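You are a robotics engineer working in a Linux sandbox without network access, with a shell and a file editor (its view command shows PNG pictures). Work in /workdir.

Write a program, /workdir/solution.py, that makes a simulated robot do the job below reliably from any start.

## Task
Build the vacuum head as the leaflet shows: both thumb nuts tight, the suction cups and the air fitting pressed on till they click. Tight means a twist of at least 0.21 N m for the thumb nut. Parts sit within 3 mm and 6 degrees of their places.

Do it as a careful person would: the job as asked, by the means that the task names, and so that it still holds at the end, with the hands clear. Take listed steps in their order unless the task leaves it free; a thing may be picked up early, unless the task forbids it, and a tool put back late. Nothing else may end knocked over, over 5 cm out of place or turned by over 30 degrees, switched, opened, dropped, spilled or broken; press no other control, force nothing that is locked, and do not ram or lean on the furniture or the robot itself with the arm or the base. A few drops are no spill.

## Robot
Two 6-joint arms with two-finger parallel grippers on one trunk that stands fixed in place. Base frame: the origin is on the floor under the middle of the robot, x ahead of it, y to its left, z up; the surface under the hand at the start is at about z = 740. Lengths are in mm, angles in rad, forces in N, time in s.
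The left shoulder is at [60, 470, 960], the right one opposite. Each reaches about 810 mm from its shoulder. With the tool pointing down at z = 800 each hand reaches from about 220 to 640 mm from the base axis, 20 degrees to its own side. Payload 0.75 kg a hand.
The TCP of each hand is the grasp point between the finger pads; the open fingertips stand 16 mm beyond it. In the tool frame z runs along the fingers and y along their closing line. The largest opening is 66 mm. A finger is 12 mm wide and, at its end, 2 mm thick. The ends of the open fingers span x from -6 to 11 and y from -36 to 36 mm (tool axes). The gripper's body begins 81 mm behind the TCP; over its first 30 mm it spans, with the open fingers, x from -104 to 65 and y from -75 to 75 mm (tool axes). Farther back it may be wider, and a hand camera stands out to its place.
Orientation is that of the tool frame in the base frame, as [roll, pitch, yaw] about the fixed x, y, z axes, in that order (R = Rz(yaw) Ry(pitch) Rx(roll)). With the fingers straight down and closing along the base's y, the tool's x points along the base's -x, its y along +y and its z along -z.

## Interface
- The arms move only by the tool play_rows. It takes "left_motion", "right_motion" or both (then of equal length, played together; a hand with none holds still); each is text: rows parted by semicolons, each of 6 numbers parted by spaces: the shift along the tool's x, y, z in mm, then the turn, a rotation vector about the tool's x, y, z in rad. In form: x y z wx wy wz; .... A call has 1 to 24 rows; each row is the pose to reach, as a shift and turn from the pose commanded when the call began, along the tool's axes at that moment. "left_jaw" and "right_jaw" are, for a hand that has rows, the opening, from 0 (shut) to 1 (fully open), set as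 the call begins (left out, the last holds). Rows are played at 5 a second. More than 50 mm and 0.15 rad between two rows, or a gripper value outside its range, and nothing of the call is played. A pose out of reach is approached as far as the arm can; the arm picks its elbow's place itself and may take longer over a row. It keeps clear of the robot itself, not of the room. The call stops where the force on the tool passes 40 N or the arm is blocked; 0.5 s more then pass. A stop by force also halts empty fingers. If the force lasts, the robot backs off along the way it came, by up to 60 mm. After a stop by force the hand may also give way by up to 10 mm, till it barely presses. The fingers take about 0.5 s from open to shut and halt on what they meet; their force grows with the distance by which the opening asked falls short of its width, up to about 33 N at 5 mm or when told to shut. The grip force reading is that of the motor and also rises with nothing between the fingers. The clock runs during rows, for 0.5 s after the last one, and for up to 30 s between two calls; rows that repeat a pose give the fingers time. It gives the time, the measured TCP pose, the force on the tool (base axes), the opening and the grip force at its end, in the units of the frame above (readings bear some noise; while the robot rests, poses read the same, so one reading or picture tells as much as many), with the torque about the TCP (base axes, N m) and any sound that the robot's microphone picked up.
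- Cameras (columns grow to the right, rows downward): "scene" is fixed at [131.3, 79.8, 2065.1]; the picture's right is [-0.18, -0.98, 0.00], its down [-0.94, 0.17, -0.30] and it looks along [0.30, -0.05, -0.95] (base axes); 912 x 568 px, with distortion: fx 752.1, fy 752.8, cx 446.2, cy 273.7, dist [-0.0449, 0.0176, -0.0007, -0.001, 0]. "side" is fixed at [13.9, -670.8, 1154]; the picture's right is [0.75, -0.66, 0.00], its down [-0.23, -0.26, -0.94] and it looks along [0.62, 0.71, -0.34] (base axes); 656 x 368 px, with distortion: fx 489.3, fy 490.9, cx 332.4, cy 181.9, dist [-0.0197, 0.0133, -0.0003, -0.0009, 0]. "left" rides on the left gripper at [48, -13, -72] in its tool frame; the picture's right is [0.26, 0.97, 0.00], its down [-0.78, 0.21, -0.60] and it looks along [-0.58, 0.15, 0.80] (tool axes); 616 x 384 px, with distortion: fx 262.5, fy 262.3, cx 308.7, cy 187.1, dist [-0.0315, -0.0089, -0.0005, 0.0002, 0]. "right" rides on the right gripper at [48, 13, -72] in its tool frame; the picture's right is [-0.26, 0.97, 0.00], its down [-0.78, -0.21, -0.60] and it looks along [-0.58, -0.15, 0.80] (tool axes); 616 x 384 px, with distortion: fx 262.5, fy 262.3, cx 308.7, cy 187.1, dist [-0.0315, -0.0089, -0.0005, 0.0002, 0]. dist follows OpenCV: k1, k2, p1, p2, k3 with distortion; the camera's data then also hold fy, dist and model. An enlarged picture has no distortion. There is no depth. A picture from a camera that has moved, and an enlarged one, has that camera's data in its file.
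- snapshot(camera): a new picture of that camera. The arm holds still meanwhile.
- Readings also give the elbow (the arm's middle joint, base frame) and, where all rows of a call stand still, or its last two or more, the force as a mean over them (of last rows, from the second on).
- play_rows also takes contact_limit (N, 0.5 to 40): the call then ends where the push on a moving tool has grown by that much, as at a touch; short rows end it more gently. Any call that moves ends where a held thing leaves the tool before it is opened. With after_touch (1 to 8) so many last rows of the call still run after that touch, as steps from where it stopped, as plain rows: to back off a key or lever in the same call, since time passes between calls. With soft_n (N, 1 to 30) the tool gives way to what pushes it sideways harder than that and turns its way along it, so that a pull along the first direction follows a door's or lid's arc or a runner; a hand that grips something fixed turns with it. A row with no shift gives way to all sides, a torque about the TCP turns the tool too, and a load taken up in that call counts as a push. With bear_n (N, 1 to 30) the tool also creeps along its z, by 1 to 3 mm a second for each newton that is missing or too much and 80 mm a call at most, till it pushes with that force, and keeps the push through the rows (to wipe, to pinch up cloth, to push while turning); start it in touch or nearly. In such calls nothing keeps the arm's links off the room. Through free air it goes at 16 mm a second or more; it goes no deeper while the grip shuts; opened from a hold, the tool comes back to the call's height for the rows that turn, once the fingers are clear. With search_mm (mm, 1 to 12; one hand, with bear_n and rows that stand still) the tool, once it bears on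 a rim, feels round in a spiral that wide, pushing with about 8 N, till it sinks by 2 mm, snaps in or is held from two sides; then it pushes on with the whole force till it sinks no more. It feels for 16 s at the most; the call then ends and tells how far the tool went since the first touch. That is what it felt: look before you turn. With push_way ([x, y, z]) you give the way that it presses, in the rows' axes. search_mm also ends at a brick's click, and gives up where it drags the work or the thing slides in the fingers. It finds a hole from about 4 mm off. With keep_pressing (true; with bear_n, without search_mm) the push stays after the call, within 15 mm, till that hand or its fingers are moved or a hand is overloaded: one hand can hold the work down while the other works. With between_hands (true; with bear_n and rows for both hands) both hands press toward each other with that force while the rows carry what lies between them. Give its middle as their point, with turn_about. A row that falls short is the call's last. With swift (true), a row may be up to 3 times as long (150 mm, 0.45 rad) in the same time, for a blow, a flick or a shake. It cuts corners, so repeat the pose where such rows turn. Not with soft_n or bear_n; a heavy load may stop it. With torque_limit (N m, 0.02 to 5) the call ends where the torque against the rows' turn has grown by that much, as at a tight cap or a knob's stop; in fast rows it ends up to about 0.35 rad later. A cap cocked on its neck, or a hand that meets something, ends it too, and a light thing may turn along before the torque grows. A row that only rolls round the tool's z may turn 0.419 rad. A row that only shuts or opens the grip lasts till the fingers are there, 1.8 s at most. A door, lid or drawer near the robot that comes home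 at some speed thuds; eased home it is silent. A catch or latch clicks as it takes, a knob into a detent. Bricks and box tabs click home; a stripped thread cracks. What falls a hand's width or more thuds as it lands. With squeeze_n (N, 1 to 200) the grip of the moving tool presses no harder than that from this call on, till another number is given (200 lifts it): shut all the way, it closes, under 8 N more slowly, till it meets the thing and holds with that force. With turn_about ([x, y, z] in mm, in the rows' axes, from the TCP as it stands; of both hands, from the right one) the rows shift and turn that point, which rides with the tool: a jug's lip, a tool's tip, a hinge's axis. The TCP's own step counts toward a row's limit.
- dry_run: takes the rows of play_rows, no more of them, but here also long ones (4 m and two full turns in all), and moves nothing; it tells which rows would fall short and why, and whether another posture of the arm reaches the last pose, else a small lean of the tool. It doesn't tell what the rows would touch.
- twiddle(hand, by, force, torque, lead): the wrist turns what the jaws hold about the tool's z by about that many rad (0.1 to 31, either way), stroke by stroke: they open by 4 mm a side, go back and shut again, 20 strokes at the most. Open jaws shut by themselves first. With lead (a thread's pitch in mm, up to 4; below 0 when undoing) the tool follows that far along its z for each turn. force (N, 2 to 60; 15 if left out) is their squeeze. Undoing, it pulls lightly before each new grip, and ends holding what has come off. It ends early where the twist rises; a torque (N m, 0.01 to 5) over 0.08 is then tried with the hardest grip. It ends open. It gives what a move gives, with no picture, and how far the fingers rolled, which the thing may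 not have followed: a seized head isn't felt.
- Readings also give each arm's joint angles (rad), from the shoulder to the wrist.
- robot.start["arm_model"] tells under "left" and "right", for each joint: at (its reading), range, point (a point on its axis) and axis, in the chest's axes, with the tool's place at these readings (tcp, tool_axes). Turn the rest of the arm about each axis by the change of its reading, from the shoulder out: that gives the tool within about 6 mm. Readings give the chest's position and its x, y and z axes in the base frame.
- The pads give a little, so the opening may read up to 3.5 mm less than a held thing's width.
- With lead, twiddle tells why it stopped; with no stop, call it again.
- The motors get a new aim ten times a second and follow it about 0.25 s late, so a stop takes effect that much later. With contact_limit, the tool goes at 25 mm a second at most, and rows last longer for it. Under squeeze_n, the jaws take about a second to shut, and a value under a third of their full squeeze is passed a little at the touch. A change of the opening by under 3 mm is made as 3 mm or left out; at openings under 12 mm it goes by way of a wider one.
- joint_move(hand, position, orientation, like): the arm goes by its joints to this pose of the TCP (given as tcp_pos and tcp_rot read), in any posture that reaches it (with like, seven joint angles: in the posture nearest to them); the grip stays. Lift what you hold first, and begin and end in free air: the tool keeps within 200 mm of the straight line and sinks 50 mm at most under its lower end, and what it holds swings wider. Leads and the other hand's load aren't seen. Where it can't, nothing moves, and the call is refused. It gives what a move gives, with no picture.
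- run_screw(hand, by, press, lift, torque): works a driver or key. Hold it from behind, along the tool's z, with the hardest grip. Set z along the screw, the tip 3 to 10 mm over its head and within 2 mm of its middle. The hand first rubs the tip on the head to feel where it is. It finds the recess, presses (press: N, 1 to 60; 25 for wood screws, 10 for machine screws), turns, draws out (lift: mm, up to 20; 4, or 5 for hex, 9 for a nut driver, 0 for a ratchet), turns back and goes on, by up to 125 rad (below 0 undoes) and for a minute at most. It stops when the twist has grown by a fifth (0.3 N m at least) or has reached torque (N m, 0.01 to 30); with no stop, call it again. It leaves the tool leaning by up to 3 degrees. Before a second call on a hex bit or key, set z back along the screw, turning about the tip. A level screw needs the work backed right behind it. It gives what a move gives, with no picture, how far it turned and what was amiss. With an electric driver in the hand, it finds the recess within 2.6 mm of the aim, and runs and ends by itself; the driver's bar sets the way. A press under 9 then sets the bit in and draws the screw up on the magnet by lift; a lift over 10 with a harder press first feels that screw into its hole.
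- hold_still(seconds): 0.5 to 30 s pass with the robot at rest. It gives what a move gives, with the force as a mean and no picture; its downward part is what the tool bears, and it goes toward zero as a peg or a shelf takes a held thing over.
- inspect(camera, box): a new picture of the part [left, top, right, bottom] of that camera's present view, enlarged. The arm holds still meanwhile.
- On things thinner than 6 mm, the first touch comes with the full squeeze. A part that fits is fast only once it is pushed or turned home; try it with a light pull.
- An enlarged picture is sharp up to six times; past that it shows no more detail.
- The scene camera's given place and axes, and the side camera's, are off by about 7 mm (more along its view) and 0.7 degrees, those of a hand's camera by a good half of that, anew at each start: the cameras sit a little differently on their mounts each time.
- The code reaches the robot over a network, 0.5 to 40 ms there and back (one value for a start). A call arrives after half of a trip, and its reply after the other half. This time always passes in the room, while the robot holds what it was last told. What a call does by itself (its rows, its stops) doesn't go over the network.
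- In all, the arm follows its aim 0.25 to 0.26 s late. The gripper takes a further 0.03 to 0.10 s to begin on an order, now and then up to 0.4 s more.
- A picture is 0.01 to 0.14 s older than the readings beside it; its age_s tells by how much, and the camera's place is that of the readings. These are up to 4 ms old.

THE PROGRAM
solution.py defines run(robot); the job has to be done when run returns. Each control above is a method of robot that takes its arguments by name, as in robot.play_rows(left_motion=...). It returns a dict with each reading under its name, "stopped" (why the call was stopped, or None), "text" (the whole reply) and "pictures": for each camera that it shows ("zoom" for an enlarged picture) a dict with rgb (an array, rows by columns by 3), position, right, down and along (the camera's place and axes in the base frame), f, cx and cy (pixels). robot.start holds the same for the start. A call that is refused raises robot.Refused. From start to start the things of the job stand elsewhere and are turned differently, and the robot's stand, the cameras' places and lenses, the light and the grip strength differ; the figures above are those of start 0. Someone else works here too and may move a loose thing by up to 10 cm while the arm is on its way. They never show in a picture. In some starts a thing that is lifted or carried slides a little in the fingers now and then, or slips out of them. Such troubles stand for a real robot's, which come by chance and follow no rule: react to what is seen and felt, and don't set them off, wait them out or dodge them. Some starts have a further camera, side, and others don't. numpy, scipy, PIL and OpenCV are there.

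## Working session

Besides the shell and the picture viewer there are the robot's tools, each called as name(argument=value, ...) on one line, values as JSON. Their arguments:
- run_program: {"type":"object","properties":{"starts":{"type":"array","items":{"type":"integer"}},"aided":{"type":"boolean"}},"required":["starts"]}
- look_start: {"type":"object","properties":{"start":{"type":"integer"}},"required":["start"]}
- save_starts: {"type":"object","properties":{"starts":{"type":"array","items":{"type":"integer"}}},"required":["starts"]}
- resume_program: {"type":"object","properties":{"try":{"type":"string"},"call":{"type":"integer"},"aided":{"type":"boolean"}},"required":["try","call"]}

Start 0 reads:
clock: 0.0
left_tcp_pos: [278.6, 77.7, 1057.0]
left_tcp_rot: [3.122, -0.01, 3.138]
left_force: [-0.5, 0.0, 0.5]
left_ft_torque: [0.01, 0.01, 0.02]
left_width: 66.0
left_gripper_force: 0.2
left_joint angles: [1.063, 0.339, 0.0, 1.121, 0.0, 1.705, 1.059]
left_elbow: [136.0, 334.0, 1223.1]
right_tcp_pos: [308.1, -174.7, 1079.0]
right_tcp_rot: [-3.126, -0.011, -3.14]
right_force: [-1.1, -0.3, -0.4]
right_ft_torque: [-0.01, -0.02, -0.01]
right_width: 66.0
right_gripper_force: 0.0
right_joint angles: [0.873, 0.106, 0.0, 1.375, -0.002, 1.681, 0.871]
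right_elbow: [118.0, -399.9, 1252.0]
chest position: [-0.0, -0.0, 960.0]
chest axes: [[1.0, 0.0, 0.0], [0.0, 1.0, 0.0], [0.0, 0.0, 1.0]]
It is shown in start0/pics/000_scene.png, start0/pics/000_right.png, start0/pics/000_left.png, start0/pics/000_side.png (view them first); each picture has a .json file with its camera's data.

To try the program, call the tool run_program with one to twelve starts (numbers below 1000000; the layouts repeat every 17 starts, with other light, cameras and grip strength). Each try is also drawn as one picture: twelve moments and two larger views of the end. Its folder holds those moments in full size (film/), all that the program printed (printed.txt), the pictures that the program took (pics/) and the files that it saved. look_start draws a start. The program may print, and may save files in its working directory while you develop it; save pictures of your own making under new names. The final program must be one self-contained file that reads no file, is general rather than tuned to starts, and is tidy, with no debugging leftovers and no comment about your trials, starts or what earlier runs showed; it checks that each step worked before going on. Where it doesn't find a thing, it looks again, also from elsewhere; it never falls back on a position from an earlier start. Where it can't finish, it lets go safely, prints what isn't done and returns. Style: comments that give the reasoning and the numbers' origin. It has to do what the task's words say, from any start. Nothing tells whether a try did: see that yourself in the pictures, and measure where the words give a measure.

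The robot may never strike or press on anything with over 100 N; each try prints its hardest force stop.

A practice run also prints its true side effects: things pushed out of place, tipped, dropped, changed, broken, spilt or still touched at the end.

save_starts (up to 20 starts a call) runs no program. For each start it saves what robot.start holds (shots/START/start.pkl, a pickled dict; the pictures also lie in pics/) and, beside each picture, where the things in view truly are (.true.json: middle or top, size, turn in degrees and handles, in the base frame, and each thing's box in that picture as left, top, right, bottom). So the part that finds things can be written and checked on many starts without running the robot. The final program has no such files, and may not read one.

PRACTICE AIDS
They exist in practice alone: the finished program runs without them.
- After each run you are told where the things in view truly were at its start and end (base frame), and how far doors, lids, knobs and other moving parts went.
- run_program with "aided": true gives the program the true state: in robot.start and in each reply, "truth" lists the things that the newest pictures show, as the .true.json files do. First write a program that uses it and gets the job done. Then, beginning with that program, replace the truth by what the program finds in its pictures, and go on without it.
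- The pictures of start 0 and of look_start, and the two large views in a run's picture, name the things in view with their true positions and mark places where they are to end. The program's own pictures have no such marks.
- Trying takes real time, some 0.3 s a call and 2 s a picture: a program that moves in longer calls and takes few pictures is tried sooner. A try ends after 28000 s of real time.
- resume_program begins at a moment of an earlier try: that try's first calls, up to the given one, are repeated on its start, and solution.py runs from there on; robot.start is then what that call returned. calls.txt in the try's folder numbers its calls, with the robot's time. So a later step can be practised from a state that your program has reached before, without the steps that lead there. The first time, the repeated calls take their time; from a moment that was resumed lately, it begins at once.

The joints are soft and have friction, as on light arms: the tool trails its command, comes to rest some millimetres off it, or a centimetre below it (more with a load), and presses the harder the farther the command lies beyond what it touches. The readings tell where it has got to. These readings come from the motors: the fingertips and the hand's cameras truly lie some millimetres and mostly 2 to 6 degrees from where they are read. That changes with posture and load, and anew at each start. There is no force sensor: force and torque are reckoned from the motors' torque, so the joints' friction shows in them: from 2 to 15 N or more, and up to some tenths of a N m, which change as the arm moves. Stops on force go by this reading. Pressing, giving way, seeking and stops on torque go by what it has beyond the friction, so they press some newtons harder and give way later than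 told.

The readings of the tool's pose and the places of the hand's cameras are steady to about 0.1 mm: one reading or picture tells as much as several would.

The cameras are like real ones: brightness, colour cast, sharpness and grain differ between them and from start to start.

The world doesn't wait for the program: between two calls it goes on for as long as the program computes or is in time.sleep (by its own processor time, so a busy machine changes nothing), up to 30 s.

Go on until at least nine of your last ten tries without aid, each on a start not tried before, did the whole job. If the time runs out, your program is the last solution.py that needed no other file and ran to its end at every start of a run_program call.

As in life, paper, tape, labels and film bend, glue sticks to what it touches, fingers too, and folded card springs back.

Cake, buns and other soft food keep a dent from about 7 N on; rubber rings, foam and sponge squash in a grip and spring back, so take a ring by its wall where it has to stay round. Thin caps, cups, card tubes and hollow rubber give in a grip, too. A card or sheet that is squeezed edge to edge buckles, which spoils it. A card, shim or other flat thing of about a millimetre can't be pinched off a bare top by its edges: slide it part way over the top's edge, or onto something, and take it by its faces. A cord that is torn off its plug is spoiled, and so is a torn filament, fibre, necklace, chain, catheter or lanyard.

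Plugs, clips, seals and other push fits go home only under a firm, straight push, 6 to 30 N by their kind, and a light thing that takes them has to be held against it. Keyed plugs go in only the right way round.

```bash
cd /workdir; ls -laR . | head -50; cat start0/pics/*.json; nproc; free -g; python3 -c "import cv2, scipy, numpy; print(cv2.__version__, scipy.__version__, numpy.__version__)"; python3 --version; pip list 2>/dev/null
```

```text
.:
total 16
drwxr-xr-x  4 agent agent 4096 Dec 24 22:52 .
drwxr-xr-x 22 root  root  4096 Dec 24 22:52 ..
drwxr-xr-x  2 agent agent 4096 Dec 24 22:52 pics
drwxr-xr-x  3 agent agent 4096 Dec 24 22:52 start0

./pics:
total 8
drwxr-xr-x 2 agent agent 4096 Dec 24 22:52 .
drwxr-xr-x 4 agent agent 4096 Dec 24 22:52 ..

./start0:
total 12
drwxr-xr-x 3 agent agent 4096 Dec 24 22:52 .
drwxr-xr-x 4 agent agent 4096 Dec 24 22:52 ..
drwxr-xr-x 2 agent agent 4096 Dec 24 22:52 pics

./start0/pics:
total 1768
drwxr-xr-x 2 agent agent   4096 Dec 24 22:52 .
drwxr-xr-x 3 agent agent   4096 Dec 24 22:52 ..
-rw-r--r-- 1 agent agent    275 Jan  1  1970 000_left.json
-rw-r--r-- 1 agent agent 302401 Jan  1  1970 000_left.png
-rw-r--r-- 1 agent agent    277 Jan  1  1970 000_right.json
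-rw-r--r-- 1 agent agent 361211 Jan  1  1970 000_right.png
-rw-r--r-- 1 agent agent    275 Jan  1  1970 000_scene.json
-rw-r--r-- 1 agent agent 770583 Jan  1  1970 000_scene.png
-rw-r--r-- 1 agent agent    276 Jan  1  1970 000_side.json
-rw-r--r-- 1 agent agent 340022 Jan  1  1970 000_side.png
{"position": [231.1, 63.1, 1129.8], "right": [-0.2527, 0.9673, 0.0217], "down": [0.7826, 0.1911, 0.5925], "along": [0.5689, 0.1667, -0.8053], "f": 262.5, "cx": 308.7, "cy": 187.1, "fy": 262.3, "dist": [-0.0315, -0.0089, -0.0005, 0.0002, 0], "model": "radial", "age_s": 0.046}{"position": [261.3, -161.0, 1150.9], "right": [0.2543, 0.967, -0.0185], "down": [0.7821, -0.1944, 0.5921], "along": [0.5688, -0.165, -0.8057], "f": 262.5, "cx": 308.7, "cy": 187.1, "fy": 262.3, "dist": [-0.0315, -0.0089, -0.0005, 0.0002, 0], "model": "radial", "age_s": 0.043}{"position": [131.3, 79.8, 2065.1], "right": [-0.1763, -0.9843, 0.0], "down": [-0.9377, 0.1679, -0.3043], "along": [0.2995, -0.0536, -0.9526], "f": 752.1, "cx": 446.2, "cy": 273.7, "fy": 752.8, "dist": [-0.0449, 0.0176, -0.0007, -0.001, 0], "model": "radial", "age_s": 0.027}{"position": [13.9, -670.8, 1154.0], "right": [0.7525, -0.6586, 0.0], "down": [-0.2253, -0.2574, -0.9397], "along": [0.6189, 0.7071, -0.3421], "f": 489.3, "cx": 332.4, "cy": 181.9, "fy": 490.9, "dist": [-0.0197, 0.0133, -0.0003, -0.0009, 0], "model": "radial", "age_s": 0.027}2
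               total        used        free      shared  buff/cache   available
Mem:               3           0           3           0           0           3
Swap:              0           0           0
4.12.0 1.16.1 2.3.5
Python 3.13.15
```

View /workdir/start0/pics/000_scene.png

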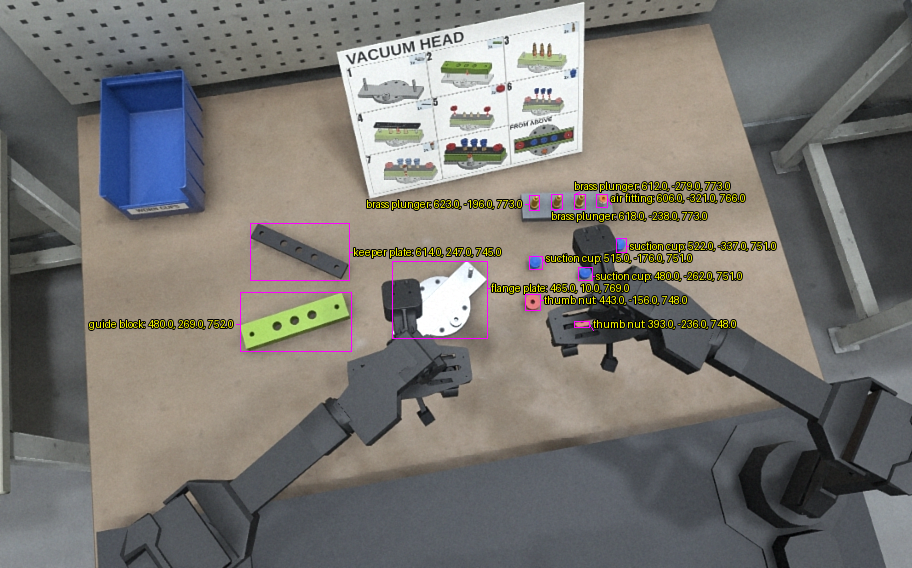

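View /workdir/start0/pics/000_right.png

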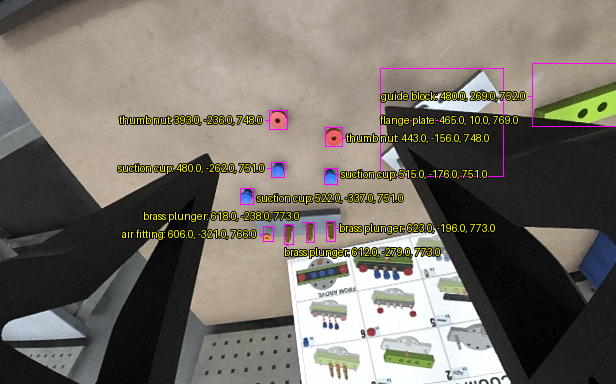

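View /workdir/start0/pics/000_left.png

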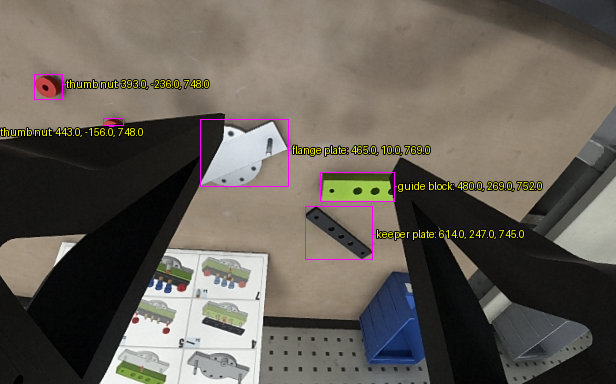

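View /workdir/start0/pics/000_side.png

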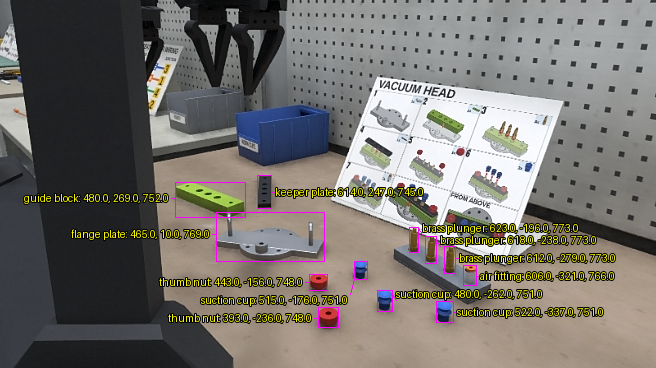

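save_starts(starts=[0,1,2,3,4,5,6,7,8,9,10,11,12,13,14,15,16])

```text
shots/0: start.pkl, pics/000_scene.true.json, pics/000_right.true.json, pics/000_left.true.json, pics/000_side.true.json
shots/1: start.pkl, pics/000_scene.true.json, pics/000_right.true.json, pics/000_left.true.json, pics/000_side.true.json
shots/2: start.pkl, pics/000_scene.true.json, pics/000_right.true.json, pics/000_left.true.json, pics/000_side.true.json
shots/3: start.pkl, pics/000_scene.true.json, pics/000_right.true.json, pics/000_left.true.json, pics/000_side.true.json
shots/4: start.pkl, pics/000_scene.true.json, pics/000_right.true.json, pics/000_left.true.json, pics/000_side.true.json
shots/5: start.pkl, pics/000_scene.true.json, pics/000_right.true.json, pics/000_left.true.json, pics/000_side.true.json
shots/6: start.pkl, pics/000_scene.true.json, pics/000_right.true.json, pics/000_left.true.json, pics/000_side.true.json
shots/7: start.pkl, pics/000_scene.true.json, pics/000_right.true.json, pics/000_left.true.json, pics/000_side.true.json
shots/8: start.pkl, pics/000_scene.true.json, pics/000_right.true.json, pics/000_left.true.json, pics/000_side.true.json
shots/9: start.pkl, pics/000_scene.true.json, pics/000_right.true.json, pics/000_left.true.json, pics/000_side.true.json
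shots/10: start.pkl, pics/000_scene.true.json, pics/000_right.true.json, pics/000_left.true.json, pics/000_side.true.json
shots/11: start.pkl, pics/000_scene.true.json, pics/000_right.true.json, pics/000_left.true.json, pics/000_side.true.json
shots/12: start.pkl, pics/000_scene.true.json, pics/000_right.true.json, pics/000_left.true.json, pics/000_side.true.json
shots/13: start.pkl, pics/000_scene.true.json, pics/000_right.true.json, pics/000_left.true.json, pics/000_side.true.json
shots/14: start.pkl, pics/000_scene.true.json, pics/000_right.true.json, pics/000_left.true.json, pics/000_side.true.json
shots/15: start.pkl, pics/000_scene.true.json, pics/000_right.true.json, pics/000_left.true.json, pics/000_side.true.json
shots/16: start.pkl, pics/000_scene.true.json, pics/000_right.true.json, pics/000_left.true.json, pics/000_side.true.json
```

```bash
cd /workdir; ls -R shots | head -40; cat shots/0/pics/*scene.true.json
```

```text
shots:
0
1
10
11
12
13
14
15
16
2
3
4
5
6
7
8
9

shots/0:
pics
start.pkl

shots/0/pics:
000_left.json
000_left.png
000_left.true.json
000_right.json
000_right.png
000_right.true.json
000_scene.json
000_scene.png
000_scene.true.json
000_side.json
000_side.png
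000_side.true.json

shots/1:
pics
start.pkl
{"time_s": 0.0, "things": [{"name": "flange plate", "centre": [465.0, 10.0, 769.0], "size": [192.0, 112.0, 58.0], "yaw": -55.0, "tilt": 0, "foot_top_z": [740.0, 798.0], "box": [392, 261, 487, 338]}, {"name": "guide block", "centre": [480.0, 269.0, 752.0], "size": [188.0, 44.0, 24.0], "yaw": -81.0, "tilt": 0, "foot_top_z": [740.0, 764.0], "box": [240, 292, 351, 351]}, {"name": "keeper plate", "centre": [614.0, 247.0, 745.0], "size": [188.0, 30.0, 10.0], "yaw": -125.0, "tilt": 0, "foot_top_z": [740.0, 750.0], "box": [250, 223, 349, 280]}, {"name": "brass plunger", "centre": [623.0, -196.0, 773.0], "size": [16.0, 16.0, 58.0], "yaw": -98.0, "tilt": 0, "foot_top_z": [744.0, 802.0], "box": [529, 195, 539, 210]}, {"name": "brass plunger", "centre": [618.0, -238.0, 773.0], "size": [16.0, 16.0, 58.0], "yaw": -98.0, "tilt": 0, "foot_top_z": [744.0, 802.0], "box": [551, 194, 562, 209]}, {"name": "brass plunger", "centre": [612.0, -279.0, 773.0], "size": [16.0, 16.0, 58.0], "yaw": -98.0, "tilt": 0, "foot_top_z": [744.0, 802.0], "box": [574, 194, 585, 209]}, {"name": "suction cup", "centre": [515.0, -176.0, 751.0], "size": [22.0, 22.0, 23.0], "yaw": -82.0, "tilt": 0, "foot_top_z": [740.0, 763.0], "box": [529, 256, 542, 269]}, {"name": "suction cup", "centre": [480.0, -262.0, 751.0], "size": [22.0, 22.0, 23.0], "yaw": -75.0, "tilt": 0, "foot_top_z": [740.0, 763.0], "box": [578, 267, 592, 280]}, {"name": "suction cup", "centre": [522.0, -337.0, 751.0], "size": [22.0, 22.0, 23.0], "yaw": -108.0, "tilt": 0, "foot_top_z": [740.0, 763.0], "box": [616, 238, 626, 252]}, {"name": "thumb nut", "centre": [443.0, -156.0, 748.0], "size": [28.0, 28.0, 16.0], "yaw": -111.0, "tilt": 0, "foot_top_z": [740.0, 756.0], "box": [525, 294, 540, 310]}, {"name": "thumb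 nut", "centre": [393.0, -236.0, 748.0], "size": [28.0, 28.0, 16.0], "yaw": -66.0, "tilt": 0, "foot_top_z": [740.0, 756.0], "box": [574, 321, 589, 327]}, {"name": "air fitting", "centre": [606.0, -321.0, 766.0], "size": [16.0, 16.0, 37.0], "yaw": -98.0, "tilt": 0, "foot_top_z": [748.0, 785.0], "box": [596, 194, 607, 207]}]}
```

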